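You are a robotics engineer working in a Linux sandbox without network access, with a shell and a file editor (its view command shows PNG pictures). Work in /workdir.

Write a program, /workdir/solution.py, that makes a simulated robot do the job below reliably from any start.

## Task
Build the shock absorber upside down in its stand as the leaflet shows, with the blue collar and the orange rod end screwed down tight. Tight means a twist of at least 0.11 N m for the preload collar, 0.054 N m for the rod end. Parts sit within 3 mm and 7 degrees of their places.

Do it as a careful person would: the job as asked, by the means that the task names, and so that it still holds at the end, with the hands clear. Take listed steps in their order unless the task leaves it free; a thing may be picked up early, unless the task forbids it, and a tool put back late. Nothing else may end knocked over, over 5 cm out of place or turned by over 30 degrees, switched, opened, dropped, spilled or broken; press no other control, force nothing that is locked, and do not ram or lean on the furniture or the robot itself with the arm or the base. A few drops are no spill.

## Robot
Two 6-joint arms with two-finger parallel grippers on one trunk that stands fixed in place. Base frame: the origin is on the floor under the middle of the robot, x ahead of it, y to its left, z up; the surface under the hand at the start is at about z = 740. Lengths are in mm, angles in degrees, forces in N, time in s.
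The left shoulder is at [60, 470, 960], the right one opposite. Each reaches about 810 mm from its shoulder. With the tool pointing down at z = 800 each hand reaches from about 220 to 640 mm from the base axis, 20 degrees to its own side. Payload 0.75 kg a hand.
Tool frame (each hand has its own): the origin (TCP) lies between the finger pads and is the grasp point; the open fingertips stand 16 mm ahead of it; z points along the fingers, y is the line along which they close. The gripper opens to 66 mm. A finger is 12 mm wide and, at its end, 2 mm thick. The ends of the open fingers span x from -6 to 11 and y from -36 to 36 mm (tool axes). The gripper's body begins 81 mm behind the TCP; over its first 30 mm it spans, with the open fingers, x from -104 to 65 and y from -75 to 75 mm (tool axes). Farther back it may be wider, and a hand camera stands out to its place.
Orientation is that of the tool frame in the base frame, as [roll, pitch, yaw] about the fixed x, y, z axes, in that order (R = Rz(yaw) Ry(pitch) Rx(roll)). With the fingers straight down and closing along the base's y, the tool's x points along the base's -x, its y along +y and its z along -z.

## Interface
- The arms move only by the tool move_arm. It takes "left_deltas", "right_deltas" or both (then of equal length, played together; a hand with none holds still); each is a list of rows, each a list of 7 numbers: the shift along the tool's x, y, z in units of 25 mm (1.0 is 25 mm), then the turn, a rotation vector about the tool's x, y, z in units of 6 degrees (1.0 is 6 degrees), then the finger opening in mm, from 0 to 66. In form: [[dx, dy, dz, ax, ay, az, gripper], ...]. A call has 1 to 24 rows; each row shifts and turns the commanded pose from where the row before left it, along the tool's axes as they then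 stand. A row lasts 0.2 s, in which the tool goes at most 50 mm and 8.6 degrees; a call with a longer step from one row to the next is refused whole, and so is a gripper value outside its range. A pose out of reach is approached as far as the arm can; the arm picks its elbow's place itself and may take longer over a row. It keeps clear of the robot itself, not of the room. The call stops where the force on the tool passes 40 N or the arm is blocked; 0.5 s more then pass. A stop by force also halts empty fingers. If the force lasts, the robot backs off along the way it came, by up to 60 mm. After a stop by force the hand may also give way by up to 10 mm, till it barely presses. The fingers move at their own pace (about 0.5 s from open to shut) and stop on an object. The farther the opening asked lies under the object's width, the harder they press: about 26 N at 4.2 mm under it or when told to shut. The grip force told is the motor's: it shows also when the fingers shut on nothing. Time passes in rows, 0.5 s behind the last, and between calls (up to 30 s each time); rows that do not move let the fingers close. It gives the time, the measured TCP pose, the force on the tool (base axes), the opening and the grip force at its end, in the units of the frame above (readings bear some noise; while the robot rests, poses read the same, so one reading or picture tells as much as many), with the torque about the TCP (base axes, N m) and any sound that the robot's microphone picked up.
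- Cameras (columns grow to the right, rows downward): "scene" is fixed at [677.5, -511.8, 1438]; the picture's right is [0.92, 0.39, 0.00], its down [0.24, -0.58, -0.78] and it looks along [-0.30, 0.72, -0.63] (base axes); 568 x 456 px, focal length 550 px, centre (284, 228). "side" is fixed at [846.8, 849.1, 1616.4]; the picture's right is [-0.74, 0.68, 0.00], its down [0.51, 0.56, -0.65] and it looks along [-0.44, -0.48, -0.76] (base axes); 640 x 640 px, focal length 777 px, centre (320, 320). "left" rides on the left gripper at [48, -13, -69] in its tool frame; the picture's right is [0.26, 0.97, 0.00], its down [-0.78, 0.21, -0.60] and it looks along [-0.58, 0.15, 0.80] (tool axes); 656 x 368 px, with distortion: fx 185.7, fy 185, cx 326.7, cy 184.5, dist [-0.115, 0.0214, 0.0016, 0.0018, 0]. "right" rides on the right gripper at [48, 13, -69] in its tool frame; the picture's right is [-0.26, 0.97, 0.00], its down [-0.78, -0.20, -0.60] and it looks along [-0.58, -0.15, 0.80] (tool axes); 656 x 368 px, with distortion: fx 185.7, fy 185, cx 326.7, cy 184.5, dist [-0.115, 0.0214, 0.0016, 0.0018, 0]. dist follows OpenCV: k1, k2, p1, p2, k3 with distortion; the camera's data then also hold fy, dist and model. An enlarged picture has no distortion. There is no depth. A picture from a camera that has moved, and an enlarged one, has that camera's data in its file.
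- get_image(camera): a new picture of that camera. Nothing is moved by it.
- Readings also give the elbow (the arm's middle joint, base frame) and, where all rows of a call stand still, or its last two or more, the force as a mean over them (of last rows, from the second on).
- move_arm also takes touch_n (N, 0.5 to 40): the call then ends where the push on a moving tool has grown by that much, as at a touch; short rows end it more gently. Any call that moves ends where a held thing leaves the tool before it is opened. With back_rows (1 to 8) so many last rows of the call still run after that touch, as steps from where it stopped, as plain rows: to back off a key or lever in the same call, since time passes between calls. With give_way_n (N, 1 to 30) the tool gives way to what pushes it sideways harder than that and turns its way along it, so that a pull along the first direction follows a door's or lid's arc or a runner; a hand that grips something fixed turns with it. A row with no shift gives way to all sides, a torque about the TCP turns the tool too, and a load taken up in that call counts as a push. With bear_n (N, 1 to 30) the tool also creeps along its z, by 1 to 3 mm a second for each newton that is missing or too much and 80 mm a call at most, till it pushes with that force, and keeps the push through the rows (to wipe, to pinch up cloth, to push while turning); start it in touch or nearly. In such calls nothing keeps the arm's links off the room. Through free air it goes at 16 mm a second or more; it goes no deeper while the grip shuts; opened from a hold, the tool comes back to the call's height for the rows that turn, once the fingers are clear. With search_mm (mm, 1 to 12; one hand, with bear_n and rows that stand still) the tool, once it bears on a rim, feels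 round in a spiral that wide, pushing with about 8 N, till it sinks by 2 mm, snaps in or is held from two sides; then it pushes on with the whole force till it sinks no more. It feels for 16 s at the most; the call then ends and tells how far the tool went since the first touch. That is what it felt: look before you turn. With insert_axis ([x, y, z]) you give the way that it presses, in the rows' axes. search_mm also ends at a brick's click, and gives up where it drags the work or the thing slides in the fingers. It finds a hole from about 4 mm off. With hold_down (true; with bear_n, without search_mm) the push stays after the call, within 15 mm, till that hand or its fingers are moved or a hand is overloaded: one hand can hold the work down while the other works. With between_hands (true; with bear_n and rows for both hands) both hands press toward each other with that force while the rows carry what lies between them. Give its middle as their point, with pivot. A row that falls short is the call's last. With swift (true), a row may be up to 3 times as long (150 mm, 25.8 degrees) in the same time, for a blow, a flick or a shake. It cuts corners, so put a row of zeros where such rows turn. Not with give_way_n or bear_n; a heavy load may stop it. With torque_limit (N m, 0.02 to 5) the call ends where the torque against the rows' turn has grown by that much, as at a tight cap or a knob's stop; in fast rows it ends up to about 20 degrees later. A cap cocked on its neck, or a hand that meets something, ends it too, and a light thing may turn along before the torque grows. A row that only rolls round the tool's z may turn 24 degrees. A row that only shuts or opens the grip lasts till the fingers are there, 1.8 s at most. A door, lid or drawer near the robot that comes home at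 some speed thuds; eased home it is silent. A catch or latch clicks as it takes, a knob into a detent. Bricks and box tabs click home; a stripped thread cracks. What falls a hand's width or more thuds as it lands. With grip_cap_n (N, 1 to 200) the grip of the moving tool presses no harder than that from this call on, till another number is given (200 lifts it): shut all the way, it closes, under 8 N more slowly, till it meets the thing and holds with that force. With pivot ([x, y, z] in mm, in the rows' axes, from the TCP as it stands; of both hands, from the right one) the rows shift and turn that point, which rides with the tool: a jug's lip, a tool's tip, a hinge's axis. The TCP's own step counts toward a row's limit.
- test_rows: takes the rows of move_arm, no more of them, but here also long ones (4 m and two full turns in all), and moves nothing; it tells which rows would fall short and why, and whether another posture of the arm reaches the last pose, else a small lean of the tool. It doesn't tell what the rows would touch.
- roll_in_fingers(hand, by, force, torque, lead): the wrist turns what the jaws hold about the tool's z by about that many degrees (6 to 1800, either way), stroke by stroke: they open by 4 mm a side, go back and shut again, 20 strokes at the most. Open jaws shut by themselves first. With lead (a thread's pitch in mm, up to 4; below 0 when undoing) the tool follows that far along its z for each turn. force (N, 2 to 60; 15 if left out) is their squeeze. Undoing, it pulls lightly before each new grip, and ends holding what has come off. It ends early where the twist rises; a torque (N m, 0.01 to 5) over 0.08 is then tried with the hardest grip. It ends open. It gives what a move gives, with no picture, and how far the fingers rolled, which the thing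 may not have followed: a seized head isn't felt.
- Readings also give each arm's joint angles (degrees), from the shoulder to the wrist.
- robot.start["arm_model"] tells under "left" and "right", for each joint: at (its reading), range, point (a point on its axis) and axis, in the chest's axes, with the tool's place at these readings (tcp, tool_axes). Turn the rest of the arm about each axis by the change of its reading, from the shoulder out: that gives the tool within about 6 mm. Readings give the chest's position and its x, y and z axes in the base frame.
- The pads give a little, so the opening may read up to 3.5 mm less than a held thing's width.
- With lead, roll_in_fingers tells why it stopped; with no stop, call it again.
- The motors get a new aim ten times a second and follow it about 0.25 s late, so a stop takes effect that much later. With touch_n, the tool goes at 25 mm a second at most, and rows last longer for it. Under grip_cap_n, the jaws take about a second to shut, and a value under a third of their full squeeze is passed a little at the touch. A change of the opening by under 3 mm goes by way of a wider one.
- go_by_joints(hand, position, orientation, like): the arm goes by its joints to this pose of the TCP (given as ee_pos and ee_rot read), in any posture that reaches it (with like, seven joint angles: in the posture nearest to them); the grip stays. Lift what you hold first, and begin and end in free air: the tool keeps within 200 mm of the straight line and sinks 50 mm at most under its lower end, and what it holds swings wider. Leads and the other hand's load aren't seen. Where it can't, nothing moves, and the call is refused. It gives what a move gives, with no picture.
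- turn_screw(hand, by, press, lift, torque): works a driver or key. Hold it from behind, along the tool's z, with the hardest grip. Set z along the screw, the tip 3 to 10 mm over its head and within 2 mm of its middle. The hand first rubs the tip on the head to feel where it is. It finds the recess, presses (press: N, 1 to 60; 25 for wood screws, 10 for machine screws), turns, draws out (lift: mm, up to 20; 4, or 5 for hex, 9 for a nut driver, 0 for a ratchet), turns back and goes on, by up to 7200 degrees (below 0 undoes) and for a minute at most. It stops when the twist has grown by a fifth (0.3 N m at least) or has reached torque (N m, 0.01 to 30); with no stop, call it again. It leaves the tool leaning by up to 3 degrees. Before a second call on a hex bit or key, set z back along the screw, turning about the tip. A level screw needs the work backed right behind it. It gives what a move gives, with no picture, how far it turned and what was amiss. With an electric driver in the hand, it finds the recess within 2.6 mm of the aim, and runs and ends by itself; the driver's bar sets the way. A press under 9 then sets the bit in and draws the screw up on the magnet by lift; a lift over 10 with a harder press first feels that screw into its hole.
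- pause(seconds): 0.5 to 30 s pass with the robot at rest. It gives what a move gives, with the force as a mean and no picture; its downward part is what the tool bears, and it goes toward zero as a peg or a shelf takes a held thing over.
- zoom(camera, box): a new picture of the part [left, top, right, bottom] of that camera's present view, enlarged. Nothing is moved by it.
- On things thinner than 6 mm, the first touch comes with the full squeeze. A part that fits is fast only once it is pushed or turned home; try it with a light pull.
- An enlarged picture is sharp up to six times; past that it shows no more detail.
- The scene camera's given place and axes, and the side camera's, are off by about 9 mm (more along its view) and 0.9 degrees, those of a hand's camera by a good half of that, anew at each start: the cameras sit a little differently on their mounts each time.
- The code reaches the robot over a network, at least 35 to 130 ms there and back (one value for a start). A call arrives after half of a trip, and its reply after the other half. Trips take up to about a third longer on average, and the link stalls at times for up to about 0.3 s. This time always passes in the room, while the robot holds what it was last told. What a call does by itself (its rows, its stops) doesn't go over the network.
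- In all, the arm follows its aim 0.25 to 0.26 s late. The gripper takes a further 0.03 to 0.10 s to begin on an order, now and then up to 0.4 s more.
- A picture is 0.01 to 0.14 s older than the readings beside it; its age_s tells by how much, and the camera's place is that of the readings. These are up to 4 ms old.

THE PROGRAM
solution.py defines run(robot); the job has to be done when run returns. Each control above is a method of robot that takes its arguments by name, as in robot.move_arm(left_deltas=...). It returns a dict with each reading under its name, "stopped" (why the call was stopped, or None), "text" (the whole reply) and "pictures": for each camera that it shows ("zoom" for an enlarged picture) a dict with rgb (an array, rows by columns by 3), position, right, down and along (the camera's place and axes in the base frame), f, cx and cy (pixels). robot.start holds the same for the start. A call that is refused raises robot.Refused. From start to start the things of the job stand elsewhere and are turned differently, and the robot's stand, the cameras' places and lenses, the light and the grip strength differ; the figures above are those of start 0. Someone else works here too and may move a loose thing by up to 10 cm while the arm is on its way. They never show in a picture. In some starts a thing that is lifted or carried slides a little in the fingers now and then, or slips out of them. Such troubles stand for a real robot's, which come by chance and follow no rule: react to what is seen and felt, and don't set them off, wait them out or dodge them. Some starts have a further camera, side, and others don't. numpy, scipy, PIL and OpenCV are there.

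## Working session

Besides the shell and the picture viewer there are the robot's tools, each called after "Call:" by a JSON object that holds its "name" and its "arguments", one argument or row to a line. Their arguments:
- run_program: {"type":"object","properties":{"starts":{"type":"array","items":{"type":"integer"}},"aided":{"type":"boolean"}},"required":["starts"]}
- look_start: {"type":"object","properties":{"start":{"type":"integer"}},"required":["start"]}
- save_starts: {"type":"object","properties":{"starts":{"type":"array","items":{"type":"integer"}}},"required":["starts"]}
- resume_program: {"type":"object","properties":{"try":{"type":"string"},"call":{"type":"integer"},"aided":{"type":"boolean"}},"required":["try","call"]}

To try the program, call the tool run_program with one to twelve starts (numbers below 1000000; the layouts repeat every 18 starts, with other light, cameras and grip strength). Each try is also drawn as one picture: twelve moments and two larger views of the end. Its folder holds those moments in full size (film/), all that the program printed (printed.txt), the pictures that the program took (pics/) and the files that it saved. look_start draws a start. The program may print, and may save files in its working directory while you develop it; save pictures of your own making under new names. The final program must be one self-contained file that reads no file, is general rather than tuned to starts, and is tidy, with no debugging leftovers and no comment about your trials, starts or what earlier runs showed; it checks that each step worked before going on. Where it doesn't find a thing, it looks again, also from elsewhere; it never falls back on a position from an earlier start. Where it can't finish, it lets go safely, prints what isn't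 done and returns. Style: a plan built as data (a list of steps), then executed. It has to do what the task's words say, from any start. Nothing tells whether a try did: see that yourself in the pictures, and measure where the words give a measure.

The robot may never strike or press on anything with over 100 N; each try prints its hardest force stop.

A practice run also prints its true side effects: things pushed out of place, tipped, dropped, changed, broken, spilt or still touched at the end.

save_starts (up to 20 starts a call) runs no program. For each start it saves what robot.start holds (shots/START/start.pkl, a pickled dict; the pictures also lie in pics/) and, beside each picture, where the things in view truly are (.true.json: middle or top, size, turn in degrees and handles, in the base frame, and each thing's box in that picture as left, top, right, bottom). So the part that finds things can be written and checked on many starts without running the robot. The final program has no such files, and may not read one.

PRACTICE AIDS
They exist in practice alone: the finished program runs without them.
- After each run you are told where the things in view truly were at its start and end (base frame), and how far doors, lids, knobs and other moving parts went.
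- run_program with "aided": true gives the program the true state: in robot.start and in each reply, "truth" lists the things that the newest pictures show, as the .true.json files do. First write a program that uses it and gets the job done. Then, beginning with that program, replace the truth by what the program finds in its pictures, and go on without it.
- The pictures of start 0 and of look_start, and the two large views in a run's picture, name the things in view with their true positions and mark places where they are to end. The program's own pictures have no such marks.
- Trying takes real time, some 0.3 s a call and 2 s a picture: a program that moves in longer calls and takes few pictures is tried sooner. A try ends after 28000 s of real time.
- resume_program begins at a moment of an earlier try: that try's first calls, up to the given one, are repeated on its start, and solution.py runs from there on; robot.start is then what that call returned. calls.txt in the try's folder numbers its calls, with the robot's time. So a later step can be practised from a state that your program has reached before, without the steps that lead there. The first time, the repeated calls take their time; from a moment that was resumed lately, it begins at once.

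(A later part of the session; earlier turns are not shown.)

```bash
cd /workdir; cat runs/024_start30/trace.txt | cut -c1-200 | head -40; echo; cat runs/024_start7/trace.txt | cut -c1-260
```

```text
   0 STEP raise the hands  t=0 real=0 cpu=0
   2 STEP calibrate cameras and arms  t=3 real=2 cpu=0
   5     travel left [ 430.  130. 1045.] err [ 0.3 -0.8 -1.5] q [-46. -59.  56.   7.  80. -31.]
  13       see stand 0.91 [468.3 179.7 758.3] y7.3 t2.5 | err [13.3 -3.3  3.3] y-172 t0
  14       see holder 0.79 [456.7 -23.4 750.7] y-91.1 t2.8 | err [10.7 -3.4 -0.3] y-91 t0
  15     travel left [ 380.  110. 1045.] err [-1.2  2.7 -1.5] q [-50. -57.  52.   3.  91. -34.]
  17       see stand 0.93 [468.5 178.7 758.5] y7.5 t2.7 | err [13.5 -4.3  3.5] y-172 t0
  18     travel left [ 300.  150. 1045.] err [ 0.8 -0.7  1.7] q [-53. -71.  72.  -0.  89. -38.]
  20       see stand 0.79 [469.4 176.7 761.7] y7.4 t1.7 | err [14.4 -6.3  6.7] y-172 t0
  21       see holder 0.80 [458.6 -27.1 754.1] y-91.3 t2.3 | err [12.6 -7.1  3.1] y-91 t0
  23     travel left [ 400.   60. 1045.] err [ 0.5 -0.9  1.1] q [-50. -28.   0.  -1. 118. -90.]
  25       see stand 0.89 [466.5 177.1 755. ] y8.4 t2.5 | err [11.5 -5.9 -0. ] y-172 t0
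  26       see holder 0.29 [ 649.4 -142.4  754.9] y3.6 t3.7 | err [ 203.4 -122.4    3.9] y-91 t0
  28     travel left [ 440.  170. 1045.] err [-10.8  11.9 -11.9] q [-38. -56.  53.   0.  94.  62.]
  30       see stand 0.91 [467.9 183.5 755.5] y7.6 t2.9 | err [12.9  0.5  0.5] y-172 t0
  31       see holder 0.79 [457.2 -19.7 747. ] y-90.8 t3.3 | err [11.2  0.3 -4. ] y-91 t0
  35     travel right [ 430. -130. 1045.] err [-2.   5.5 -2. ] q [ 46. -58.  55.  -8.  81.  31.]
  43       see stand 0.82 [434.2 192.5 767.3] y8.7 t4.0 | err [-20.8   9.5  12.3] y-172 t0
  44     travel right [ 380. -110. 1045.] err [-1.9 -3.1 -1.3] q [ 50. -57.  52.  -3.  91.  34.]
  46       see stand 0.88 [431.8 194.8 765. ] y-171.1 t4.2 | err [-23.2  11.8  10. ] y-172 t0
  47       see holder 0.29 [ 593.  -481.5  757.4] y-178.9 t3.3 | err [ 147.  -461.5    6.4] y-91 t0
  48     travel right [ 300. -150. 1045.] err [-1.2 -0.9 -0.9] q [ 53. -71.  72.  -0.  89.  38.]
  50       see holder 0.40 [574.2 -81.1 745. ] y-89.2 t2.7 | err [128.2 -61.1  -6. ] y-91 t0
  52     travel right [ 400.  -60. 1045.] err [ 2.3 -0.4 -2.7] q [ 50. -33.  10.   0. 113.  90.]
  55     travel right [ 440. -170. 1045.] err [ 1.9  0.7 -0.7] q [ 38. -51.  43.  -0.  99. -62.]
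calibrate cameras and arms: the right camera saw too little of the stand and the holder
  60     travel left [ 430.  130. 1045.] err [-0.2 -4.5 -7.4] q [-46. -58.  55.   8.  80. -31.]
  68       see stand 0.93 [468.2 180.  758. ] y7.4 t2.6 | err [13.2 -3.   3. ] y-172 t0
  69       see holder 0.80 [456.7 -23.1 750.5] y-91.1 t2.8 | err [10.7 -3.1 -0.5] y-91 t0
  70     travel left [ 380.  110. 1045.] err [-0.4  2.6  1.2] q [-49. -57.  51.   3.  92. -34.]
  72       see stand 0.93 [468.8 178.8 758.2] y-172.4 t2.7 | err [13.8 -4.2  3.2] y-172 t0
  73     travel left [ 300.  150. 1045.] err [0.4 0.9 2.2] q [-53. -71.  72.   0.  89. -38.]
  75       see stand 0.81 [469.3 177.  761.2] y7.5 t1.8 | err [14.3 -6.   6.2] y-172 t0
  76       see holder 0.79 [458.6 -26.8 753.6] y-91.3 t2.3 | err [12.6 -6.8  2.6] y-91 t0
  78     travel left [ 400.   60. 1045.] err [ 0.1 -1.2 -1. ] q [-50. -30.   4.  -0. 116. -90.]
  80       see stand 0.89 [466.3 177.3 754.9] y-171.5 t2.5 | err [11.3 -5.7 -0.1] y-172 t0
  81       see holder 0.30 [ 649.8 -142.2  754.2] y3.7 t3.6 | err [ 203.8 -122.2    3.2] y-91 t0
  83     travel left [ 440.  170. 1045.] err [-13.2   9.6 -11. ] q [-38. -56.  53.  -0.  94.  62.]
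  85       see stand 0.92 [468.2 183.3 755.4] y7.6 t2.9 | err [13.2  0.3  0.4] y-172 t0
  86       see holder 0.78 [457.5 -19.9 746.9] y-90.8 t3.2 | err [11.5  0.1 -4.1] y-91 t0

   0 STEP raise the hands  t=0 real=0 cpu=0
   2 STEP calibrate cameras and arms  t=2 real=3 cpu=0
   5     travel left [ 430.  130. 1045.] err [-0.1  1.1 -3.5] q [-46. -59.  56.   8.  81. -31.]
  13       see stand 0.92 [466.4 229.3 755.1] y-173.5 t1.1 | err [-0.6  4.3  0.1] y9 t0
  14       see holder 0.49 [420.4  -1.6 748.4] y-92.3 t1.1 | err [-9.6  6.4 -2.6] y-90 t0
  15     travel left [ 380.  110. 1045.] err [-0.7 -2.   0.5] q [-50. -56.  50.   3.  92. -35.]
  17       see stand 0.88 [467.7 226.1 752.6] y-173.7 t1.1 | err [ 0.7  1.1 -2.4] y9 t0
  18       see holder 0.79 [420.4  -5.1 748.7] y-92.6 t1.2 | err [-9.6  2.9 -2.3] y-90 t0
  19     travel left [ 300.  150. 1045.] err [0.  1.4 0.3] q [-53. -71.  72.  -0.  89. -38.]
  21       see stand 0.90 [465.1 221.6 752.3] y6.4 t1.8 | err [-1.9 -3.4 -2.7] y9 t0
  22       see holder 0.85 [418.7  -9.6 746.5] y-92.6 t1.5 | err [-11.3  -1.6  -4.5] y-90 t0
  24     travel left [ 400.   60. 1045.] err [ 0.4 -0.5 -2.4] q [-50. -32.   8.   0. 114. -90.]
  26       see stand 0.92 [470.6 226.5 752.4] y6.0 t1.0 | err [ 3.6  1.5 -2.6] y9 t0
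  28     travel left [ 440.  170. 1045.] err [ 0.1  0.  -1.4] q [-38. -52.  44.  -1.  98.  62.]
  30       see stand 0.95 [463.9 225.  755.3] y6.2 t1.0 | err [-3.1  0.   0.3] y9 t0
  31       see holder 0.80 [416.9  -5.7 752.1] y-92.5 t1.1 | err [-13.1   2.3   1.1] y-90 t0
  35     travel right [ 430. -130. 1045.] err [-1.1  3.7 -4.8] q [ 46. -58.  55.  -8.  81.  31.]
  43       see stand 0.85 [486.8 218.  747.5] y-173.7 t1.2 | err [19.8 -7.  -7.5] y9 t0
  44       see holder 0.69 [439.8 -14.7 748.3] y-92.5 t1.3 | err [ 9.8 -6.7 -2.7] y-90 t0
  45     travel right [ 380. -110. 1045.] err [ 0.  -1.1  0.2] q [ 49. -57.  51.  -3.  92.  34.]
  47       see holder 0.74 [441.  -19.6 747.6] y-92.6 t1.4 | err [ 11.  -11.6  -3.4] y-90 t0
  48     travel right [ 300. -150. 1045.] err [-1.1 -0.6 -0.4] q [ 53. -71.  72.  -0.  89.  39.]
  50       see holder 0.49 [442.7 -24.6 750. ] y-92.4 t2.0 | err [ 12.7 -16.6  -1. ] y-90 t0
  52     travel right [ 400.  -60. 1045.] err [ 1.5  0.7 -0.5] q [ 50. -30.   5.   0. 116.  90.]
  55     travel right [ 440. -170. 1045.] err [-2.  -1.8 -3.5] q [ 38. -53.  46.  -0.  97. -61.]
  57       see holder 0.74 [441.7 -17.7 744.6] y-92.6 t3.0 | err [11.7 -9.7 -6.4] y-90 t0
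  57 offsets [ 0.  -0.2  0.3  0.9 -1.  -2.7] [-0.6  0.2 -0.4  1.7 -0.8 -3.2]
  57 STEP find the things  t=105 real=145 cpu=16
  59     travel right [ 300. -150. 1045.] err [-0.7 -3.4  2.5] q [ 53. -72.  72.  -0.  89.  38.]
  62     travel right [ 380. -110. 1045.] err [ 1.   1.1 -0.4] q [ 49. -56.  51.  -3.  92.  34.]
  65     travel right [ 430. -130. 1045.] err [-0.8 -0.3 -3.4] q [ 46. -59.  57.  -8.  80.  31.]
  71     travel left [ 300.  150. 1045.] err [ 1.7 -0.8 -4. ] q [-53. -70.  71.   0.  90. -38.]
  74     travel left [ 380.  110. 1045.] err [ 0.9  0.9 -1.8] q [-49. -56.  51.   3.  92. -34.]
  77     travel left [ 430.  130. 1045.] err [-0.   0.8  0.8] q [-45. -59.  56.   8.  80. -31.]
  79     recognise stand True [471.5 229.  755. ] y8.9 t0.0 | err [4.5 4.  0. ] y9 t0
  79     recognise holder True [436.1  -3.8 750.5] y-90.0 t0.0 | err [ 6.1  4.2 -0.5] y-90 t0
  79     recognise leaflet True [417.5 589.6 872.5] y-92.2 t0.0 | err [ 3.5  7.6 -0.5] y-93 t0 (old)
  79     recognise shock body True [469.1  44.8 803.5] y-0.7 t0.0 | err [ 7.1  2.8 -0.5] y-90 t0
  79     recognise coil spring True [329.5  86.4 772. ] y158.3 t0.0 | err [5.5 1.4 0. ] y108 t0
  79     recognise preload collar True [443.1 132.4 744.5] y-31.7 t0.0 | err [5.1 3.4 0.5] y80 t0
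  79     recognise rod end True [335.   -4.7 753.3] y65.2 t0.0 | err [6.  3.3 0.3] y-117 t0
  79     recognise spring seat True [385.4 -68.6 752. ] y-54.5 t0.0 | err [5.4 3.4 0. ] y132 t0
  79     recognise bump stop True [507.2 -22.4 745.2] y-62.2 t0.0 | err [5.2 3.6 0.2] y53 t0
  79 STEP bring the stand within reach  t=144 real=223 cpu=48
  79 STEP put the shock body into the stand  t=144 real=223 cpu=48
  79     grasp shock body 0.3 left direct=True lean 10 q [-46. -27.  46.   0.  61.  -0.]
  80     travel left [459.  55. 897.] err [ 0.3 -1.6 -0.1] q [-46. -37.  46.   0.  71.  -0.]
  81       see shock body 0.87 [467.9  45.1 804. ] y-2.0 t0.2 | err [5.9 3.1 0. ] y-90 t0
  82       see holder 0.07 [435.7  -2.1 751.5] y-89.8 t1.0 | err [5.7 5.9 0.5] y-90 t0
  83     recognise holder True [435.7  -1.9 750.5] y-89.7 t0.0 | err [ 5.7  6.1 -0.5] y-90 t0
  83     grasp shock body 0.6 left direct=True lean 10 q [-45. -27.  44.  -6.  64.  32.]
  84     travel left [464.  60. 898.] err [-0.4  0.7 -0.7] q [-44. -36.  44.  -5.  73.  32.]
  86       see shock body 0.83 [467.5  44.7 804.5] y-88.6 t0.3 | err [5.5 2.7 0.5] y-90 t0
  87       settle [ 0.5  1.1 10. ] [-0.4  1.6 -2.3] ang 0.4 F2
  89       settle [-0.5  1.1  5.1] [-0.4  0.7 -0.9] ang 0.2 F2
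  90       see shock body 0.81 [467.7  44.5 804.6] y-91.6 t0.4 | err [5.7 2.5 0.6] y-90 t0
  90       settle [-0.4  0.3 -0.6] ang 0.6 F0
  91       grip left 0 -> 18.6
  96       see shock body 0.80 [467.7  44.  841.4] y-92.0 t0.2 | err [5.7 3.  1.4] y-90 t0
  96       in hand [ 3.5  0.1 10.9] axis [-10.1   0. ] gap 18.6
  96   insert shock body
  98     travel left [492. 240. 849.] err [-3.1  0.7  2.1] q [-31. -48.  76.  10.  57. -64.]
  99       see stand 0.73 [470.8 228.7 755.8] y8.9 t0.0 | err [3.8 3.7 0.8] y9 t0
 100       see shock body 0.87 [488.2 240.  847.7] y9.1 t0.7 | err [3.2 4.  0.7] y11 t0
 100       in hand [ 3.5  0.1 11. ] axis [-10.1   0.1] gap 18.6
 103       lower to 774.8 True (0.1,0.7,779.2|1) (-0.9,0.6,774.4|1)
 104       see shock body 0.86 [469.6 229.5 832.2] y9.0 t0.4 | err [3.6 4.5 1.2] y11 t0
 104       in hand [ 3.4  0.1 10.9] axis [-10.1   0.2] gap 18.6
 110       lower to 766.8 True (0.8,-0.2,772.9|-1) (-0.2,-0.1,772.6|0) (-1.2,0.7,769.5|1) (-1.3,0.7,768.8|3) (-0.3,-0.0,767.9|2) (-0.3,0.0,764.9|2)
 111       lower to 761.8 True (-0.5,-0.1,761.0|2)
 113       lower to 755.8 True (-0.4,0.2,756.5|2) (0.5,-0.1,756.2|8)
 116     travel left [492. 239. 890.] err [-0.9 -0.2  0.7] q [-32. -51.  73.  10.  63. -63.]
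 117       see stand 0.71 [470.7 228.7 755.5] y8.9 t0.0 | err [3.7 3.7 0.5] y9 t0
 118       see shock body 0.93 [470.7 228.8 813.5] y8.9 t0.2 | err [3.7 3.8 0.5] y11 t0
 118 STEP put the preload collar on  t=229 real=356 cpu=54
 118     grasp preload collar 0.4 left direct=True lean 0 q [-41. -32.  64.  -0.  57. -10.]
 120     travel left [445. 131. 848.] err [ 0.4 -2.5 -1.1] q [-42. -40.  61.   0.  69.  -9.]
 121       see preload collar 0.75 [442.7 132.1 744.7] y155.7 t0.5 | err [4.7 3.1 0.7] y80 t0
 121     grasp preload collar 0.4 left direct=True lean 0 q [-41. -32.  64.  -0.  57. -12.]
 122     travel left [444. 131. 848.] err [-0.2  2.9 -2.1] q [-41. -40.  62.   0.  68. -12.]
 124       see preload collar 0.59 [442.5 132.4 745.2] y-177.6 t0.1 | err [4.5 3.4 1.2] y80 t0
 125       settle [-1.3  1.9 10.5] [ 1.6 -1.1  0.3] ang 0.1 F2
 130       settle [ 1.6 -1.8  4. ] [-0.4  0.2 -1.7] [-0.6  0.3 -1.7] [-0.9  0.5 -0.9] [ 0.9 -0.5  0.5] ang 0.3 F-2
 131       see preload collar 0.60 [442.7 132.2 745.5] y-178.2 t0.1 | err [4.7 3.2 1.5] y80 t0
 132       settle [ 1.  -0.4  0.5] [-0.   0.2  0.7] ang 0.1 F-2
 133       grip left 0 -> 30.2
 135       see preload collar 0.62 [441.4 133.7 775.6] y-179.4 t0.8 | err [4.4 3.7 0.6] y80 t0
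 135       in hand [ 2.5  0.  12.4] axis [-0.5  0.1] gap 30.2
 135   insert preload collar
 136     travel left [494. 220. 907.] err [-1.8  1.  -1.6] q [-30. -47.  63.  -0.  74.  -9.]
 137       see stand 0.98 [471.1 228.4 755.5] y8.9 t0.0 | err [4.1 3.4 0.5] y9 t0
 138       shaft tip off [  0.   -0.  115.1] [471.1 228.4 813.1] y8.9 t0.1 | err [4.1 3.4 0.1] y11 t0
 139       see preload collar 0.59 [489.7 221.9 892.1] y-171.2 t0.6 | err [3.7 2.9 1.1] y88 t1
 139       in hand [ 2.5  0.  12.4] axis [-0.6  0.1] gap 30.2
 143       lower to 874.6 True (0.5,-0.9,882.0|3) (-0.7,0.0,876.0|-0) (-0.6,0.4,872.1|2)
 144       see preload collar 0.52 [470.9 228.5 876.8] y-171.0 t0.3 | err [3.9 3.5 0.8] y88 t0
 144       see preload collar 0.52 [471.  228.5 876.8] y-171.0 t0.3 | err [4.  3.5 0.8] y88 t0
 144       in hand [ 2.5  0.  12.4] axis [-0.4  0.1] gap 30.2
 146       lower to 866.6 True (0.1,-0.3,867.8|3) (-0.1,-0.1,864.5|3)
 161       lower to 790.4 True (-0.8,0.5,857.3|2) (-0.3,1.6,848.6|3) (-1.5,0.9,846.5|1) (-0.7,0.9,846.3|2) (-0.3,-0.6,838.1|2) (-2.0,0.8,826.0|1) (0.5,0.0,825.9|1) (-0.1,0.8,816.9|3) (-1.4,1.5,806.9|2) (1.0,-1.1,805.3|2) (-0.4,-0.2,804.2|2) (-2.7,1.6,795.7|2) 
 163       lower to 784.4 True (-0.1,-0.1,785.8|2) (0.2,-0.1,784.2|10)
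 166     travel left [494. 220. 907.] err [-0.1 -0.5 -0.6] q [-30. -47.  61.   0.  75.  -9.]
 167       see stand 0.97 [471.1 228.3 755.4] y9.0 t0.0 | err [4.1 3.3 0.4] y9 t0
 168       see preload collar 0.50 [471.3 228.  788.2] y9.0 t0.2 | err [4.3 3.  0.2] y87 t0
 168 STEP screw the preload collar tight  t=298 real=485 cpu=58
 170     travel left [471. 228. 910.] err [-0.4  0.7  1.7] q [ -30.  -52.   69.   -0.   73. -159.]
 171       see stand 0.91 [470.1 228.8 755.3] y8.9 t0.0 | err [3.1 3.8 0.3] y9 t0
 172       see preload collar 0.37 [470.1 228.6 787.7] y8.9 t0.2 | err [ 3.1  3.6 -0.3] y87 t0
 176       see stand 0.95 [469.6 228.9 755.8] y8.9 t0.0 | err [2.6 3.9 0.8] y9 t0
 177       see preload collar 0.28 [469.5 229.  788.4] y8.9 t0.1 | err [2.5 4.  0.4] y87 t0
DOUBT preload collar
 179       settle [ 0.8 -0.5 10.1] [ 1.7 -0.7  2.7] [ 0.2 -0.4 -0.3] ang 0.1 F2
 180       grip left 0 -> 30.0
 198       see stand 0.74 [469.5 228.4 756. ] y8.8 t0.0 | err [2.5 3.4 1. ] y9 t0
 198     wind False gap 30.0 -163:0.04 -160:0.02 -140:0.02 -120:0.03 -100:0.03 -80:0.04 -60:0.04 -39:-0.00 -20:0.01 0:0.07 21:-0.01 40:-0.04 60:0.06 80:0.03 100:0.01 120:-0.02 140:0.02 160:0.01
 203       see stand 0.94 [469.3 228.9 755.9] y8.9 t0.0 | err [2.3 3.9 0.9] y9 t0
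 204       see preload collar 0.28 [468.8 229.2 788.2] y8.9 t0.4 | err [1.8 4.2 1.2] y125 t0
DOUBT preload collar
 212       settle [-2.3  2.2 -3.7] [ 2.7 -2.3  1.9] [ 2.4 -1.5  1.2] [-1.1  0.6 -1.7] [ 0.4 -0.5  1.3] [ 1.  -0.2  0.6] [0.2 0.9 0.2] [-0.8  1.1 -0.2] [-0.2 -0.7 -0.1] ang 0.2 F-2
 213       grip left 0 -> 30.8
 219       see stand 0.81 [470.4 229.2 756. ] y8.9 t0.0 | err [3.4 4.2 1. ] y9 t0
 221       see stand 0.89 [470.3 229.2 755.8] y8.9 t0.0 | err [3.3 4.2 0.8] y9 t0
 235       see stand 0.80 [469.2 228.  755.9] y8.9 t0.0 | err [2.2 3.  0.9] y9 t0
 235     wind False gap 30.8 -164:-0.01 -160:-0.01 -141:-0.02 -121:0.05 -100:0.02 -80:0.09 -74:0.08 -68:0.06 -48:-0.01 -28:0.01 -8:0.04 12:-0.02 32:0.03 52:0.01 72:-0.01 92:0.01 112:0.00 132:-0.01 152:0.02 160:0.01
 240       see stand 0.93 [469.5 228.7 755.8] y8.8 t0.0 | err [2.5 3.7 0.8] y9 t0
 241       see preload collar 0.24 [468.7 229.1 786.5] y8.8 t0.2 | err [1.7 4.1 0.5] y167 t0
DOUBT preload collar
 249       settle [-1.8 -1.3  2.1] [ 0.9  2.2 -1.7] [ 1.1  1.3 -0.2] [-0.3 -1.4  0.2] [-0.7 -1.   0.6] [ 0.3 -0.3  1.4] [ 1.  -0.2  1.5] [ 0.6  0.8 -0.5] [-1.3  1.8 -1.5] ang 0.4 F-3
 250       grip left 0 -> 30.5
 255       see stand 0.86 [469.9 229.3 755.8] y8.8 t0.0 | err [2.9 4.3 0.8] y9 t0
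 270       see stand 0.74 [467.9 228.4 755.9] y8.3 t0.0 | err [1.9 3.4 0.9] y8 t0
 270     wind False gap 30.2 -163:0.06 -160:0.01 -139:0.04 -120:0.02 -99:0.10 -94:-0.02 -74:0.03 -54:0.02 -33:0.03 -13:0.03 6:0.08 26:0.07 47:-0.03 67:-0.02 86:-0.02 107:-0.00 127:0.01 147:0.00 161:0.01
 275       see stand 0.93 [468.2 229.2 755.8] y8.3 t0.0 | err [2.2 4.2 0.8] y8 t0
 276       see preload collar 0.31 [468.3 228.9 786.2] y8.3 t0.2 | err [2.3 3.9 1.2] y-148 t0
DOUBT preload collar
 281       settle [-1.   0.7  0.1] [ 1.1 -1.3  0.1] [ 1.6  0.7 -0.1] [0.4 0.9 0.1] [0.3 0.8 0.2] [-0.6  0.2  0.3] ang 0.4 F-1
 282       grip left 0 -> 30.5
 286       see stand 0.53 [468.6 229.2 756. ] y8.3 t0.0 | err [2.6 4.2 1. ] y8 t0
 288       see stand 0.63 [468.6 229.5 756. ] y8.3 t0.0 | err [2.6 4.5 1. ] y8 t0
 290       see stand 0.80 [468.6 229.4 755.8] y8.3 t0.0 | err [2.6 4.4 0.8] y8 t0
 292       see stand 0.87 [468.9 229.6 756. ] y8.4 t0.0 | err [2.9 4.6 1. ] y8 t0
 294       see stand 0.86 [468.7 229.5 756. ] y8.4 t0.0 | err [2.7 4.5 1. ] y8 t0
 298       see stand 0.56 [469.2 229.3 755.8] y8.1 t0.0 | err [3.2 4.3 0.8] y8 t0
 300       see stand 0.56 [468.9 229.1 755.6] y7.2 t0.0 | err [3.9 4.1 0.6] y7 t0
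 302       see stand 0.61 [468.6 229.  755.9] y6.1 t0.0 | err [3.6 4.  0.9] y6 t0
 302     wind True gap 30.5 -163:-0.02 -160:-0.06 -140:0.00 -120:0.02 -114:0.03 -108:0.03 -101:0.03 -96:0.06 -90:-0.00 -70:-0.00 -50:0.09 -44:0.13 -39:0.20
 305 STEP put the bump stop on  t=433 real=862 cpu=61
 305     grasp bump stop 14.0 left direct=False lean 30 q [-51. -18.  42.  15.  38. -28.]
 307     travel left [465.   4. 838.] err [-1.2  0.7 -1.3] q [-52. -35.  60.  16.  38. -30.]
 308       see bump stop 0.88 [506.8 -22.9 746.7] y117.1 t0.4 | err [4.8 3.1 1.7] y53 t0
 308     grasp bump stop 14.0 left direct=False lean 30 q [-51. -18.  41.  15.  39. -29.]
 309     travel left [465.   3. 838.] err [ 1.2  2.7 -2.1] q [-52. -35.  60.  18.  38. -32.]
 311       see bump stop 0.86 [507.4 -23.1 746.4] y-163.9 t0.3 | err [5.4 2.9 1.4] y53 t0
 312       settle [-2.4  3.3  9.5] [ 0.9 -1.  -0.2] ang 0.2 F1
 321       settle [-3.2 -1.6  4.7] [ 0.3 -4.3  4.3] [ 2.6 -0.4  0.7] [ 2.6 -0.   0.4] [1.9 0.9 0.6] [1.5 1.  0.7] [1.3 1.1 0.7] [1.2 1.1 0.7] [-0.4  1.5  0.5] ang 0.8 F5
 322       see bump stop 0.78 [506.9 -22.8 747. ] y-161.8 t0.4 | err [4.9 3.2 2. ] y53 t0
 324       settle [0.2 1.4 0.4] [-0.1  1.   0. ] [-0.1  0.9  0. ] ang 0.9 F5
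 325       grip left 0 -> 12.7
 327       see bump stop 0.52 [498.6 -27.4 770.2] y-167.3 t3.9 | err [ 6.6  2.6 -0.8] y49 t1
 327       see bump stop 0.82 [496.4 -26.3 772.5] y-167.5 t1.6 | err [4.4 3.7 1.5] y49 t1
 327       in hand [ 2.  -0.1 12.1] axis [-26.2   0.5] gap 12.7
 327   set_down bump stop
 329     travel left [457. 132. 788.] err [ 0.  -0.1  5. ] q [ -50.  -31.   60.   29.   67. -109.]
 330       see bump stop 0.81 [459.5 135.3 780.5] y-89.8 t0.3 | err [3.5 3.3 2.5] y127 t3
 330       in hand [ 2.2 -0.1 11.8] axis [-26.2   0.5] gap 12.7
 338       lower to 739.5 False (-0.1,-0.3,747.4|2) (2.5,-1.6,744.5|2) (2.6,-1.4,742.1|3) (2.7,-1.5,742.1|5) (2.7,-2.0,742.0|4) (2.7,-2.1,742.0|4) (0.9,-1.8,742.5|-0)
 340     grasp bump stop 0.5 left direct=True lean 0 q [-40. -29.  60.   0.  59.   5.]
 342     travel left [462. 133. 848.] err [-2.6  2.6 -1.8] q [-40. -38.  59.  -0.  70.   5.]
 343       see bump stop 0.93 [461.1 134.2 746.3] y1.6 t0.7 | err [4.1 3.2 1.3] y128 t0
 343     grasp bump stop 0.5 left direct=True lean 0 q [-40. -29.  59.   0.  60.   6.]
 344     travel left [463. 132. 848.] err [1.  0.2 2.6] q [-40. -38.  56.   0.  71.   5.]
 346       see bump stop 0.94 [461.3 134.  746.2] y74.4 t0.1 | err [4.3 3.  1.2] y128 t0
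 347       settle [ 0.5 -0.1  9.4] [-0.5 -0.1  0.8] ang 0.1 F1
 349       settle [-0.6 -0.1  3.7] [ 0.3  0.8 -0.9] ang 0.2 F2
 350       see bump stop 0.91 [461.  134.1 746.6] y73.4 t0.2 | err [4.  3.1 1.6] y128 t0
 352       settle [ 0.6  0.6 -1.4] [-0.7  1.3 -2. ] [ 0.5 -0.5 -0.1] ang 0.1 F-4
 353       grip left 0 -> 12.7
 355       see bump stop 0.86 [460.5 134.  779.8] y74.4 t0.3 | err [4.5 3.  0.8] y128 t0
 355       in hand [ 3.9  0.  12.4] axis [ 0.2 -0.1] gap 12.7
 355   insert bump stop
 356     travel left [489. 213. 907.] err [ 0.3  2.2 -2.1] q [-31. -47.  61.   0.  75.   8.]
 357       see stand 0.94 [468.9 228.4 755.5] y6.1 t0.0 | err [3.9 3.4 0.5] y6 t0
 358       shaft tip off [ -0.2   0.  115.1] [468.7 228.5 813. ] y6.1 t0.1 | err [3.7 3.5 0. ] y5 t0
 359       see bump stop 0.92 [486.4 217.4 892.1] y81.2 t0.0 | err [4.4 3.4 0.1] y135 t0
 359       in hand [ 3.8  0.  12.4] axis [ 0.3 -0.1] gap 12.7
 363       lower to 874.5 True (0.7,-0.7,883.2|2) (-0.6,0.2,878.3|3) (-0.8,0.6,873.3|2)
 364       see bump stop 0.90 [467.8 228.8 878.8] y81.1 t0.2 | err [3.8 2.8 0.8] y135 t0
 364       in hand [ 3.9  0.  12.2] axis [ 0.4 -0.1] gap 12.7
 372       lower to 866.5 True (-1.1,0.4,869.1|1) (-0.4,0.6,868.9|1) (1.9,-1.0,868.8|2) (-0.5,-0.7,868.4|-0) (-0.8,-0.4,867.9|2) (-1.6,0.6,863.4|4) (-0.6,0.8,862.1|2) (-0.1,0.4,861.8|2)
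 378       lower to 832.8 True (-2.5,2.6,852.9|2) (0.3,-0.2,852.6|1) (-1.7,0.6,844.9|2) (0.7,-0.5,842.3|2) (-1.4,1.4,833.3|3) (-0.2,0.5,830.8|2)
 380       lower to 826.8 True (-0.6,0.9,827.1|7) (0.2,-0.1,827.1|13)
 383     travel left [489. 212. 907.] err [ 0.2 -0.2  0.8] q [-31. -46.  61.   0.  76.   7.]
 384       see stand 0.95 [468.7 228.3 755.5] y6.1 t0.0 | err [3.7 3.3 0.5] y6 t0
 385       see bump stop 0.86 [468.5 228.5 833.5] y6.1 t0.4 | err [3.5 3.5 1.5] y134 t0
 385 STEP put the coil spring on  t=554 real=1178 cpu=73
 385     grasp coil spring 0.0 left direct=True lean 0 q [-55. -43.  77.   0.  56.  -3.]
 386     travel left [331.  84. 890.] err [ 1.2  0.1 -2. ] q [-55. -50.  72.   0.  69.  -3.]
 387       see coil spring 0.95 [329.   86.9 770.9] y-21.8 t0.4 | err [ 5.   1.9 -1.1] y108 t0
 387     grasp coil spring 0.0 left direct=True lean 0 q [-55. -43.  77.  -0.  56.  -4.]
 388     travel left [331.  85. 890.] err [0.9 0.6 0.4] q [-55. -51.  72.   0.  69.  -4.]
 390       see coil spring 0.87 [328.9  86.9 772.3] y143.5 t0.2 | err [4.9 1.9 0.3] y108 t0
 391       settle [-1.2 -0.3 10.3] [0.2 0.2 0.8] ang 0.1 F2
 393       settle [-0.7  1.3  3.4] [-0.1 -0.6 -1.2] ang 0.3 F2
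 394       see coil spring 0.83 [328.7  87.  772.5] y142.4 t0.2 | err [4.7 2.  0.5] y108 t0
 398       settle [ 0.1 -1.  -1.4] [ 1.1 -1.4  0.7] [1.  0.2 1.1] [1.1 0.1 1.4] [ 0.2 -0.6  1. ] ang 0.3 F-3
 399       grip left 0 -> 24.3
 401       see coil spring 0.76 [327.5  87.4 804.5] y143.9 t0.3 | err [5.5 2.4 0.5] y108 t0
 401       in hand [ 3.8  0.2 13. ] axis [-0.3 -0.1] gap 24.3
 401   insert coil spring
 402     travel left [492. 218. 950.] err [-1.3  0.   0.9] q [-30. -49.  57.  -1.  82.  -7.]
 403       see stand 0.93 [468.8 228.5 755.6] y6.1 t0.0 | err [3.8 3.5 0.6] y6 t0
 404       shaft tip off [  0.1   0.  115. ] [468.8 228.6 813.1] y6.1 t0.0 | err [3.8 3.6 0.1] y5 t0
 405       see coil spring 0.75 [487.1 219.1 921.9] y171.3 t0.4 | err [4.1 3.1 0.9] y135 t0
 405       in hand [ 3.8  0.1 13. ] axis [-0.4 -0.2] gap 24.3
 409       lower to 874.6 True (-0.4,0.2,878.2|2) (-0.4,0.6,875.3|2) (0.2,0.5,872.9|2)
 410       see coil spring 0.79 [469.3 228.8 905.2] y170.9 t0.3 | err [4.3 3.8 0.2] y135 t0
 410       in hand [ 3.8  0.1 13. ] axis [-0.4 -0.2] gap 24.3
 419       lower to 866.6 True (0.6,-0.0,870.3|3) (-0.6,0.8,868.3|2) (-0.4,0.0,867.8|1) (-1.1,-0.1,865.3|1) (-1.2,-0.0,864.9|2) (-0.1,1.2,863.4|1) (-0.4,0.8,863.3|2) (-0.4,0.7,863.1|2) (-0.3,-1.0,862.9|-0)
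 428       lower to 796.1 True (0.2,-1.1,856.3|2) (-0.1,-0.7,849.8|3) (-0.7,-0.0,842.3|2) (-0.4,1.1,833.9|4) (-0.1,1.0,826.5|2) (-0.1,0.6,818.1|2) (-1.1,0.4,809.7|2) (-0.9,0.4,801.2|2) (-1.1,0.9,793.1|2)
 431       lower to 790.1 True (-1.5,1.2,790.4|1) (0.9,-0.6,790.0|1) (0.6,-0.1,789.9|0)
 434     travel left [492. 218. 950.] err [-0.7  0.5  0.6] q [-30. -49.  56.  -0.  82.  -6.]
 435       see stand 0.93 [469.  228.3 755.2] y6.1 t0.0 | err [4.  3.3 0.2] y6 t0
 436       see coil spring 0.56 [469.6 228.4 820.8] y6.1 t0.8 | err [ 3.6  3.4 -0.2] y135 t0
 436 STEP put the spring seat on  t=621 real=1365 cpu=75
 436     grasp spring seat 1.9 left direct=True lean 20 q [-63. -18.  38.  15.  55. -45.]
 438     travel left [356. -55. 850.] err [ 2.2 -1.1  1. ] q [-65. -31.  46.  15.  60. -46.]
 439       see spring seat 0.88 [380.3 -71.2 754.5] y124.5 t3.5 | err [5.3 2.8 2.5] y132 t0
 439     grasp spring seat 1.6 left direct=True lean 20 q [-62. -20.  41.  12.  51. -35.]
 440     travel left [354. -53. 850.] err [ 0.5  2.8 -5. ] q [-64. -33.  52.  12.  56. -36.]
 442       see spring seat 0.69 [381.2 -71.9 753. ] y-32.9 t0.5 | err [6.2 2.1 1. ] y132 t0
 444       settle [-2.9  0.  14.6] [ 0.2 -2.2 -0.5] [ 0.2 -0.2 -1.2] ang 0.1 F1
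 451       settle [-1.   1.9  3. ] [-0.2  1.3 -1.6] [ 0.8 -1.   0.2] [ 0.7 -1.   0.1] [ 0.5  1.2 -0.5] [-0.1  1.3 -0.2] [ 0.4 -0.2  0.4] ang 0.5 F2
 452       see spring seat 0.68 [381.  -71.5 753.3] y-32.2 t1.0 | err [6.  2.5 1.3] y132 t0
 452       settle [ 0.9 -0.3 -0. ] ang 0.5 F0
 453       grip left 0 -> 27.8
 455       see spring seat 0.59 [379.3 -72.8 782.3] y-34.0 t1.0 | err [5.3 2.2 1.3] y132 t0
 455       in hand [ 4.2 -0.1 11.5] axis [-18.2   0.1] gap 27.8
 455   insert spring seat
 457     travel left [490. 219. 907.] err [-2.7  0.7  4.6] q [-31. -59.  83.   2.  47.  -9.]
 458       see stand 0.20 [468.3 228.5 755.5] y6.0 t0.0 | err [3.3 3.5 0.5] y6 t0
 459       see stand 0.59 [468.3 228.6 755.8] y6.0 t0.3 | err [3.3 3.6 0.8] y6 t0
 460       shaft tip off [  0.4  -0.5 115. ] [468.3 228.5 813.3] y6.0 t0.1 | err [3.3 3.5 0.3] y6 t0
 461       see spring seat 0.72 [486.4 220.2 899.5] y-23.8 t2.5 | err [3.4 4.2 1.5] y142 t1
 461       in hand [ 4.1  0.  11.1] axis [-20.8   0.1] gap 27.8
 467       lower to 874.8 True (-0.8,1.6,883.3|-1) (0.4,-0.3,883.9|-1) (-1.3,0.2,878.4|3) (-0.8,2.0,873.6|3) (-0.3,0.7,872.4|2)
 468       see spring seat 0.72 [468.1 229.5 878.7] y-23.8 t0.1 | err [3.1 3.5 1.7] y142 t3
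 468       in hand [ 4.2 -0.  11. ] axis [-21.5   0.1] gap 27.8
 470       lower to 866.8 True (-0.5,0.2,871.8|2) (-0.0,-0.1,867.2|3)
 472       lower to 856.1 True (-0.7,0.1,858.9|3) (-0.8,1.2,853.6|3)
 477       lower to 850.1 True (-0.1,-0.6,853.1|3) (0.0,-0.0,850.7|7) (1.2,-0.3,850.5|12) (1.2,-0.3,850.5|12) (0.3,-0.3,850.2|10)
 480     travel left [488. 220. 908.] err [-0.1  0.6 -2.1] q [-31. -60.  86.   4.  42. -11.]
 481       see stand 0.17 [468.6 228.6 755.6] y6.0 t0.0 | err [3.6 3.6 0.6] y6 t0
 482       see stand 0.20 [468.4 228.6 755.9] y6.0 t0.1 | err [3.4 3.6 0.9] y6 t0
put the spring seat on: the stand is not where it was
 482     grasp spring seat 0.3 left direct=True lean 0 q [-31. -49.  72.  -0.  66.   0.]
 483     travel left [471. 227. 959.] err [-0.6 -0.8 -0.8] q [-31. -54.  63.  -0.  81.   1.]
 484       see spring seat 0.88 [469.  228.1 857.8] y-0.9 t1.8 | err [4.  3.1 2.8] y143 t0
 484     grasp spring seat 16.4 left direct=False lean 30 q [ -40.  -25.   53.   21.   84. -141.]
 487     travel left [473. 180. 851.] err [ 1.7 -0.3  0.6] q [ -43.  -23.   33.   20.  102. -138.]
 489       see spring seat 0.00 none
 490     recognise spring seat False [469.  228.1 760. ] y-25.0 t0.0 | err [  4.    3.1 -95. ] y143 t0
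put the spring seat on: the spring seat is not where it was
 492     travel left [ 300.  150. 1045.] err [0.3 1.5 1.1] q [-53. -71.  72.   1.  89. -39.]
 495     travel left [ 380.  110. 1045.] err [-0.2  0.4 -1.6] q [-50. -57.  51.   3.  91. -34.]
 498     travel left [ 430.  130. 1045.] err [ 0.5 -0.1 -0.4] q [-46. -59.  56.   8.  80. -31.]
 504     travel right [ 300. -150. 1045.] err [-0.9  3.5 -3.4] q [ 54. -70.  71.  -1.  89.  39.]
 507     travel right [ 380. -110. 1045.] err [ 1.6 -2.3 -0.4] q [ 49. -56.  51.  -3.  92.  35.]
 510     travel right [ 430. -130. 1045.] err [-1.   1.5 -2. ] q [ 46. -59.  56.  -8.  80.  31.]
 512     recognise rod end True [335.2  -4.7 753.3] y64.7 t0.0 | err [6.2 3.3 0.3] y-117 t0
 512     recognise spring seat False none
 514     travel right [ 400.  -60. 1045.] err [-1.4  2.2  3. ] q [ 51. -31.   6.  -0. 115.  91.]
 518     travel right [ 440. -170. 1045.] err [-0.1 -2.4 -5.1] q [ 38. -53.  46.   0.  97. -62.]
 522     travel right [ 260. -330. 1045.] err [-2.9 -3.1  0.6] q [  35. -102.  105.   -0.   86.   35.]
 525     travel right [ 450. -330. 1045.] err [-0.8  0.8 -5.7] q [ 21. -74.  77.  -3.  78.  22.]
 528     travel right [ 500. -220. 1045.] err [1.6 2.2 1. ] q [ 30. -66.  68.  -0.  63.  -0.]
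 532     travel right [ 440. -170. 1045.] err [-0.6 -1.6  0.6] q [  38.  -53.   44.   -0.   98. -172.]
 540     travel left [ 400.   60. 1045.] err [ 0.1 -1.8 -8.2] q [-51. -31.   7.   1. 115. -90.]
 544     travel left [ 440.  170. 1045.] err [-1.5  0.5 -1.6] q [-38. -53.  45.  -0.  98.  61.]
 548     travel left [ 260.  330. 1045.] err [-0.6  2.6  1.7] q [ -35. -102.  104.    0.   86.  -35.]
 551     travel left [ 450.  330. 1045.] err [ 0.4 -1.2 -6.4] q [-22. -73.  77.   4.  79. -22.]
 554     travel left [ 500.  220. 1045.] err [-1.9 -1.2 -0.8] q [-30. -67.  70.  -0.  62.   1.]
 558     travel left [ 440.  170. 1045.] err [ 0.8 -1.   0.1] q [-38. -52.  44.   0.  98. 171.]
 560     recognise rod end True [334.8  -5.4 753.3] y57.8 t0.0 | err [5.8 2.6 0.3] y-117 t0
 560     recognise spring seat True [ 703.1 -118.7  754.2] y-108.8 t90.0 | err [ 238.1 -343.7 -100.8] y143 t0
 560     grasp spring seat inf 
put the spring seat on: no hand can get at the spring seat
 560     grasp spring seat inf 
put the spring seat on: no hand can get at the spring seat
 560     grasp spring seat inf 
put the spring seat on: no hand can get at the spring seat
Not done: put the spring seat on; put the rod end on; screw the rod end tight; take the hands clear
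```

```bash
cd /workdir; grep -v "travel\|settle" runs/024_start3/trace.txt | cut -c1-200 | sed -n '1,140p'; ls -la --time-style=full-iso runs/024_start3 runs/024_start7 | grep -v pics
```

```text
   0 STEP raise the hands  t=0 real=0 cpu=0
   1    !! head pan, tilt: [-15.3, 44.7]
   2    !! head pan, tilt: [-15.3, 44.7]
   2 STEP calibrate cameras and arms  t=2 real=2 cpu=0
   3    !! head pan, tilt: [-15.3, 44.7]
   4    !! head pan, tilt: [-15.3, 44.7]
   5    !! head pan, tilt: [-15.3, 44.7]
   6    !! head pan, tilt: [-15.3, 44.7]
   8    !! head pan, tilt: [-15.3, 44.7]
  10    !! head pan, tilt: [-15.3, 44.7]
  13       see stand 0.59 [391.2 128.3 754. ] y61.3 t4.1 | err [16.2 13.3 -1. ] y62 t0
  14    !! head pan, tilt: [-15.3, 44.7]
  16       see stand 0.90 [393.  126.6 756.4] y61.5 t3.8 | err [18.  11.6  1.4] y62 t0
  17       see holder 0.76 [ 380.7 -118.2  740.1] y-80.9 t4.3 | err [ 14.7  11.8 -10.9] y-80 t0
  18    !! head pan, tilt: [-15.3, 44.7]
  20       see stand 0.95 [394.8 124.4 758.7] y61.1 t4.1 | err [19.8  9.4  3.7] y62 t0
  21    !! head pan, tilt: [-15.3, 44.7]
  22    !! head pan, tilt: [-15.3, 44.7]
  24       see stand 0.84 [388.7 124.3 756.2] y62.8 t3.7 | err [13.7  9.3  1.2] y62 t0
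  25    !! head pan, tilt: [-15.3, 44.7]
  26    !! head pan, tilt: [-15.3, 44.7]
  28       see stand 0.85 [387.9 133.3 749.4] y61.6 t4.3 | err [12.9 18.3 -5.6] y62 t0
  29    !! head pan, tilt: [-15.3, 44.7]
  30    !! head pan, tilt: [-15.3, 44.7]
  31    !! head pan, tilt: [-15.3, 44.7]
  32    !! head pan, tilt: [-15.3, 44.7]
  33    !! head pan, tilt: [-15.3, 44.7]
  35    !! head pan, tilt: [-15.3, 44.7]
  37    !! head pan, tilt: [-15.3, 44.7]
  40       see stand 0.85 [382.  125.2 762.5] y59.5 t1.9 | err [ 7.  10.2  7.5] y62 t0
  41       see holder 0.47 [ 359.8 -119.4  751.2] y-83.2 t0.8 | err [-6.2 10.6  0.2] y-80 t0
  42    !! head pan, tilt: [-15.3, 44.7]
  44       see stand 0.87 [381.2 121.6 758.1] y59.4 t1.6 | err [6.2 6.6 3.1] y62 t0
  45    !! head pan, tilt: [-15.3, 44.7]
  47       see stand 0.74 [384.9 118.8 753. ] y59.1 t1.7 | err [ 9.9  3.8 -2. ] y62 t0
  48       see holder 0.77 [ 360.9 -129.8  750.1] y-83.3 t1.7 | err [-5.1  0.2 -0.9] y-80 t0
  49    !! head pan, tilt: [-15.3, 44.7]
  50    !! head pan, tilt: [-15.3, 44.7]
  52       see holder 0.74 [ 359.3 -124.4  751.7] y-82.7 t1.7 | err [-6.7  5.6  0.7] y-80 t0
  53    !! head pan, tilt: [-15.3, 44.7]
  54    !! head pan, tilt: [-15.3, 44.7]
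  55 offsets [ 1.7 -0.4  0.6 -4.1 -0.2 -0. ] [ 0.4  0.2 -0.4 -1.5  0.1 -3.2]
  55 STEP find the things  t=103 real=139 cpu=16
  56    !! head pan, tilt: [-15.3, 44.7]
  57    !! head pan, tilt: [-15.3, 44.7]
  60    !! head pan, tilt: [-15.3, 44.7]
  63    !! head pan, tilt: [-15.3, 44.7]
  66    !! head pan, tilt: [-15.3, 44.7]
  67    !! head pan, tilt: [-15.3, 44.7]
  68    !! head pan, tilt: [-15.3, 44.7]
  69    !! head pan, tilt: [-15.3, 44.7]
  72    !! head pan, tilt: [-15.3, 44.7]
  75    !! head pan, tilt: [-15.3, 44.7]
  77     recognise stand True [376.2 114.7 755. ] y62.8 t0.0 | err [ 1.2 -0.3  0. ] y62 t0
  77     recognise holder True [ 368.8 -130.4  750.5] y-79.7 t0.0 | err [ 2.8 -0.4 -0.5] y-80 t0 (old)
  77     recognise leaflet True [358.3 449.  872.5] y-88.2 t0.0 | err [-1.7  4.  -0.5] y-89 t0
  77     recognise shock body True [391.3 -77.1 803.5] y90.3 t0.0 | err [ 2.3 -2.1 -0.5] y-80 t0
  77     recognise coil spring True [389.4  12.6 772. ] y-69.3 t0.0 | err [ 1.4 -1.4  0. ] y71 t0
  77     recognise preload collar True [ 314.7 -210.5  748.6] y-173.0 t15.4 | err [ 2.7 -3.5  0.6] y169 t15
  77     recognise rod end True [252.8   9.9 753.3] y57.7 t0.0 | err [ 0.8 -1.1  0.3] y57 t0
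  77     recognise spring seat True [470.8 -84.3 746. ] y-62.9 t0.0 | err [1.8 0.7 0. ] y104 t0
  77     recognise bump stop True [462.9  -4.5 745.2] y-27.6 t0.0 | err [0.9 0.5 0.2] y61 t0
  77 STEP bring the stand within reach  t=142 real=221 cpu=51
  77 STEP put the shock body into the stand  t=142 real=221 cpu=51
  77     grasp shock body 2.9 left direct=True lean 20 q [-59. -23.  39.  -0.  54.   1.]
  78    !! head pan, tilt: [-15.3, 44.7]
  79       see shock body 0.83 [390.6 -77.1 804.2] y87.9 t0.3 | err [ 1.6 -2.1  0.2] y-80 t0
  80       see holder 0.42 [ 367.3 -130.5  750.8] y-79.8 t0.4 | err [ 1.3 -0.5 -0.2] y-80 t0
  80     grasp shock body 2.8 left direct=True lean 20 q [-58. -23.  39.  -3.  54.   8.]
  81    !! head pan, tilt: [-15.3, 44.7]
  82    !! head pan, tilt: [-15.3, 44.7]
  83       see shock body 0.79 [390.6 -76.9 804.6] y-79.9 t0.2 | err [ 1.6 -1.9  0.6] y-80 t0
  84    !! head pan, tilt: [-15.3, 44.7]
  85    !! head pan, tilt: [-15.3, 44.7]
  86    !! head pan, tilt: [-15.3, 44.7]
  87       see shock body 0.80 [390.5 -76.8 804.8] y-74.4 t0.3 | err [ 1.5 -1.8  0.8] y-80 t0
  88    !! head pan, tilt: [-15.3, 44.7]
  88       grip left 0 -> 18.7
  89    !! head pan, tilt: [-15.3, 44.7]
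  90    !! head pan, tilt: [-15.3, 44.7]
  91    !! head pan, tilt: [-15.3, 44.7]
  92    !! head pan, tilt: [-15.3, 44.7]
  93       see shock body 0.84 [390.7 -76.9 840.9] y-74.9 t0.1 | err [ 1.7 -0.9  0.9] y-81 t0
  93       in hand [ 3.1  0.2 11.2] axis [-19.4   0.1] gap 18.7
  93   insert shock body
  94    !! head pan, tilt: [-15.3, 44.7]
  95    !! head pan, tilt: [-15.3, 44.7]
  96    !! head pan, tilt: [-15.3, 44.7]
  97       see stand 0.69 [376.4 114.5 755.2] y62.6 t0.1 | err [ 1.4 -0.5  0.2] y62 t0
  98       see shock body 0.86 [384.3 134.  852. ] y62.6 t0.8 | err [ 0.3 -1.   1. ] y57 t1
  98       in hand [ 3.1  0.2 11.4] axis [-19.7   0.1] gap 18.7
  99    !! head pan, tilt: [-15.3, 44.7]
 100    !! head pan, tilt: [-15.3, 44.7]
 101    !! head pan, tilt: [-15.3, 44.7]
 101       lower to 774.2 True (-0.3,0.2,778.4|2) (-0.8,0.0,773.8|2)
 102       see shock body 0.84 [376.4 114.7 831.2] y62.6 t0.5 | err [ 1.4 -0.3  1.2] y57 t0
 102       in hand [ 3.1  0.1 11.4] axis [-19.8   0.2] gap 18.7
 103    !! head pan, tilt: [-15.3, 44.7]
 104    !! head pan, tilt: [-15.3, 44.7]
 105    !! head pan, tilt: [-15.3, 44.7]
 106    !! head pan, tilt: [-15.3, 44.7]
 107    !! head pan, tilt: [-15.3, 44.7]
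 108    !! head pan, tilt: [-15.3, 44.7]
 109    !! head pan, tilt: [-15.3, 44.7]
 110    !! head pan, tilt: [-15.3, 44.7]
 111    !! head pan, tilt: [-15.3, 44.7]
 112    !! head pan, tilt: [-15.3, 44.7]
 113    !! head pan, tilt: [-15.3, 44.7]
 114    !! head pan, tilt: [-15.3, 44.7]
 115    !! head pan, tilt: [-15.3, 44.7]
 115       lower to 766.2 True (-1.0,0.1,771.0|2) (-0.8,1.0,769.7|1) (-0.4,0.2,768.0|0) (-0.8,-0.1,767.5|10) (-0.8,-0.1,767.5|9) (-0.7,0.1,767.5|9) (-0.5,0.3,767.4|8) (-0.5,0.4,765.6|4) (0.0,0.7,764.0
 115       lower to 761.2 True 
 116    !! head pan, tilt: [-15.3, 44.7]
 117    !! head pan, tilt: [-15.3, 44.7]
 118    !! head pan, tilt: [-15.3, 44.7]
 119    !! head pan, tilt: [-15.3, 44.7]
 120    !! head pan, tilt: [-15.3, 44.7]
 120       lower to 755.2 True (0.2,0.2,755.9|11) (0.2,0.2,755.9|12) (0.2,0.1,755.8|12) (-0.0,-0.2,755.7|14) (-0.0,-0.2,755.7|13)
 121    !! head pan, tilt: [-15.3, 44.7]
 122    !! head pan, tilt: [-15.3, 44.7]
 123    !! head pan, tilt: [-15.3, 44.7]
 124       see stand 0.46 [376.6 114.5 755.3] y62.6 t0.0 | err [ 1.6 -0.5  0.3] y62 t0
 125       see shock body 0.89 [376.4 114.5 813.5] y62.6 t0.2 | err [ 1.4 -1.5  0.5] y60 t0
 125 STEP put the preload collar on  t=242 real=379 cpu=57
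 125     grasp preload collar 10.6 right direct=False lean 10 q [ 47. -54. 110.  -7.  31.  46.]
 126    !! head pan, tilt: [-15.3, 44.7]
 127    !! head pan, tilt: [-15.3, 44.7]
 128    !! head pan, tilt: [-15.3, 44.7]
 129    !! head pan, tilt: [-15.3, 44.7]
 130    !! head pan, tilt: [-15.3, 44.7]
 131       see preload collar 0.84 [ 314.9 -206.7  747.6] y2.3 t15.4 | err [ 2.9 -0.7 -0.4] y170 t15
 131     grasp preload collar 10.7 right direct=False lean 10 q [ 49. -53. 107. -11.  34.  39.]
 132    !! head pan, tilt: [-15.3, 44.7]
 133    !! head pan, tilt: [-15.3, 44.7]
 134       see preload collar 0.71 [ 313.9 -206.5  749.3] y-165.3 t14.0 | err [ 1.9 -0.5  1.3] y170 t15
 135    !! head pan, tilt: [-15.3, 44.7]
 136    !! head pan, tilt: [-15.3, 44.7]
 137    !! head pan, tilt: [-15.3, 44.7]
 138    !! head pan, tilt: [-15.3, 44.7]
 139    !! head pan, tilt: [-15.3, 44.7]
runs/024_start3:
total 21344
drwxr-xr-x  4 agent agent     4096 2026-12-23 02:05:19.276393304 +0000 .
drwxr-xr-x 36 agent agent     4096 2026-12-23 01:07:18.400226896 +0000 ..
-rw-r--r--  1 agent agent    11019 1970-01-01 00:00:00.000000000 +0000 calls.txt
-rw-r--r--  1 agent agent    45255 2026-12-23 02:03:51.732920569 +0000 ev.pkl
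drwxr-xr-x  2 agent agent     4096 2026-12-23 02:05:19.232393302 +0000 film
-rw-r--r--  1 agent agent  1330922 1970-01-01 00:00:00.000000000 +0000 film.png
-rw-r--r--  1 agent agent 20289596 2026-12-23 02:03:51.728389119 +0000 log.pkl
-rw-r--r--  1 agent agent      511 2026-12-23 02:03:51.700389117 +0000 printed.txt
-rw-r--r--  1 agent agent    80182 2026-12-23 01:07:18.404317033 +0000 solution.py
-rw-r--r--  1 agent agent    48766 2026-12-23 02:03:51.700389117 +0000 trace.txt

runs/024_start7:
total 18624
drwxr-xr-x  4 agent agent     4096 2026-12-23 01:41:32.212325082 +0000 .
drwxr-xr-x 36 agent agent     4096 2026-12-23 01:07:18.400226896 +0000 ..
-rw-r--r--  1 agent agent    10948 1970-01-01 00:00:00.000000000 +0000 calls.txt
-rw-r--r--  1 agent agent   121008 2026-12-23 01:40:44.520784115 +0000 ev.pkl
drwxr-xr-x  2 agent agent     4096 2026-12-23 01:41:31.980325070 +0000 film
-rw-r--r--  1 agent agent  1231120 1970-01-01 00:00:00.000000000 +0000 film.png
-rw-r--r--  1 agent agent 17556798 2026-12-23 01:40:44.516322801 +0000 log.pkl
-rw-r--r--  1 agent agent      475 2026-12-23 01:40:44.490696360 +0000 printed.txt
-rw-r--r--  1 agent agent    80182 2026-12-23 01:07:17.454186477 +0000 solution.py
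-rw-r--r--  1 agent agent    25040 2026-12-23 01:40:44.490696360 +0000 trace.txt
```

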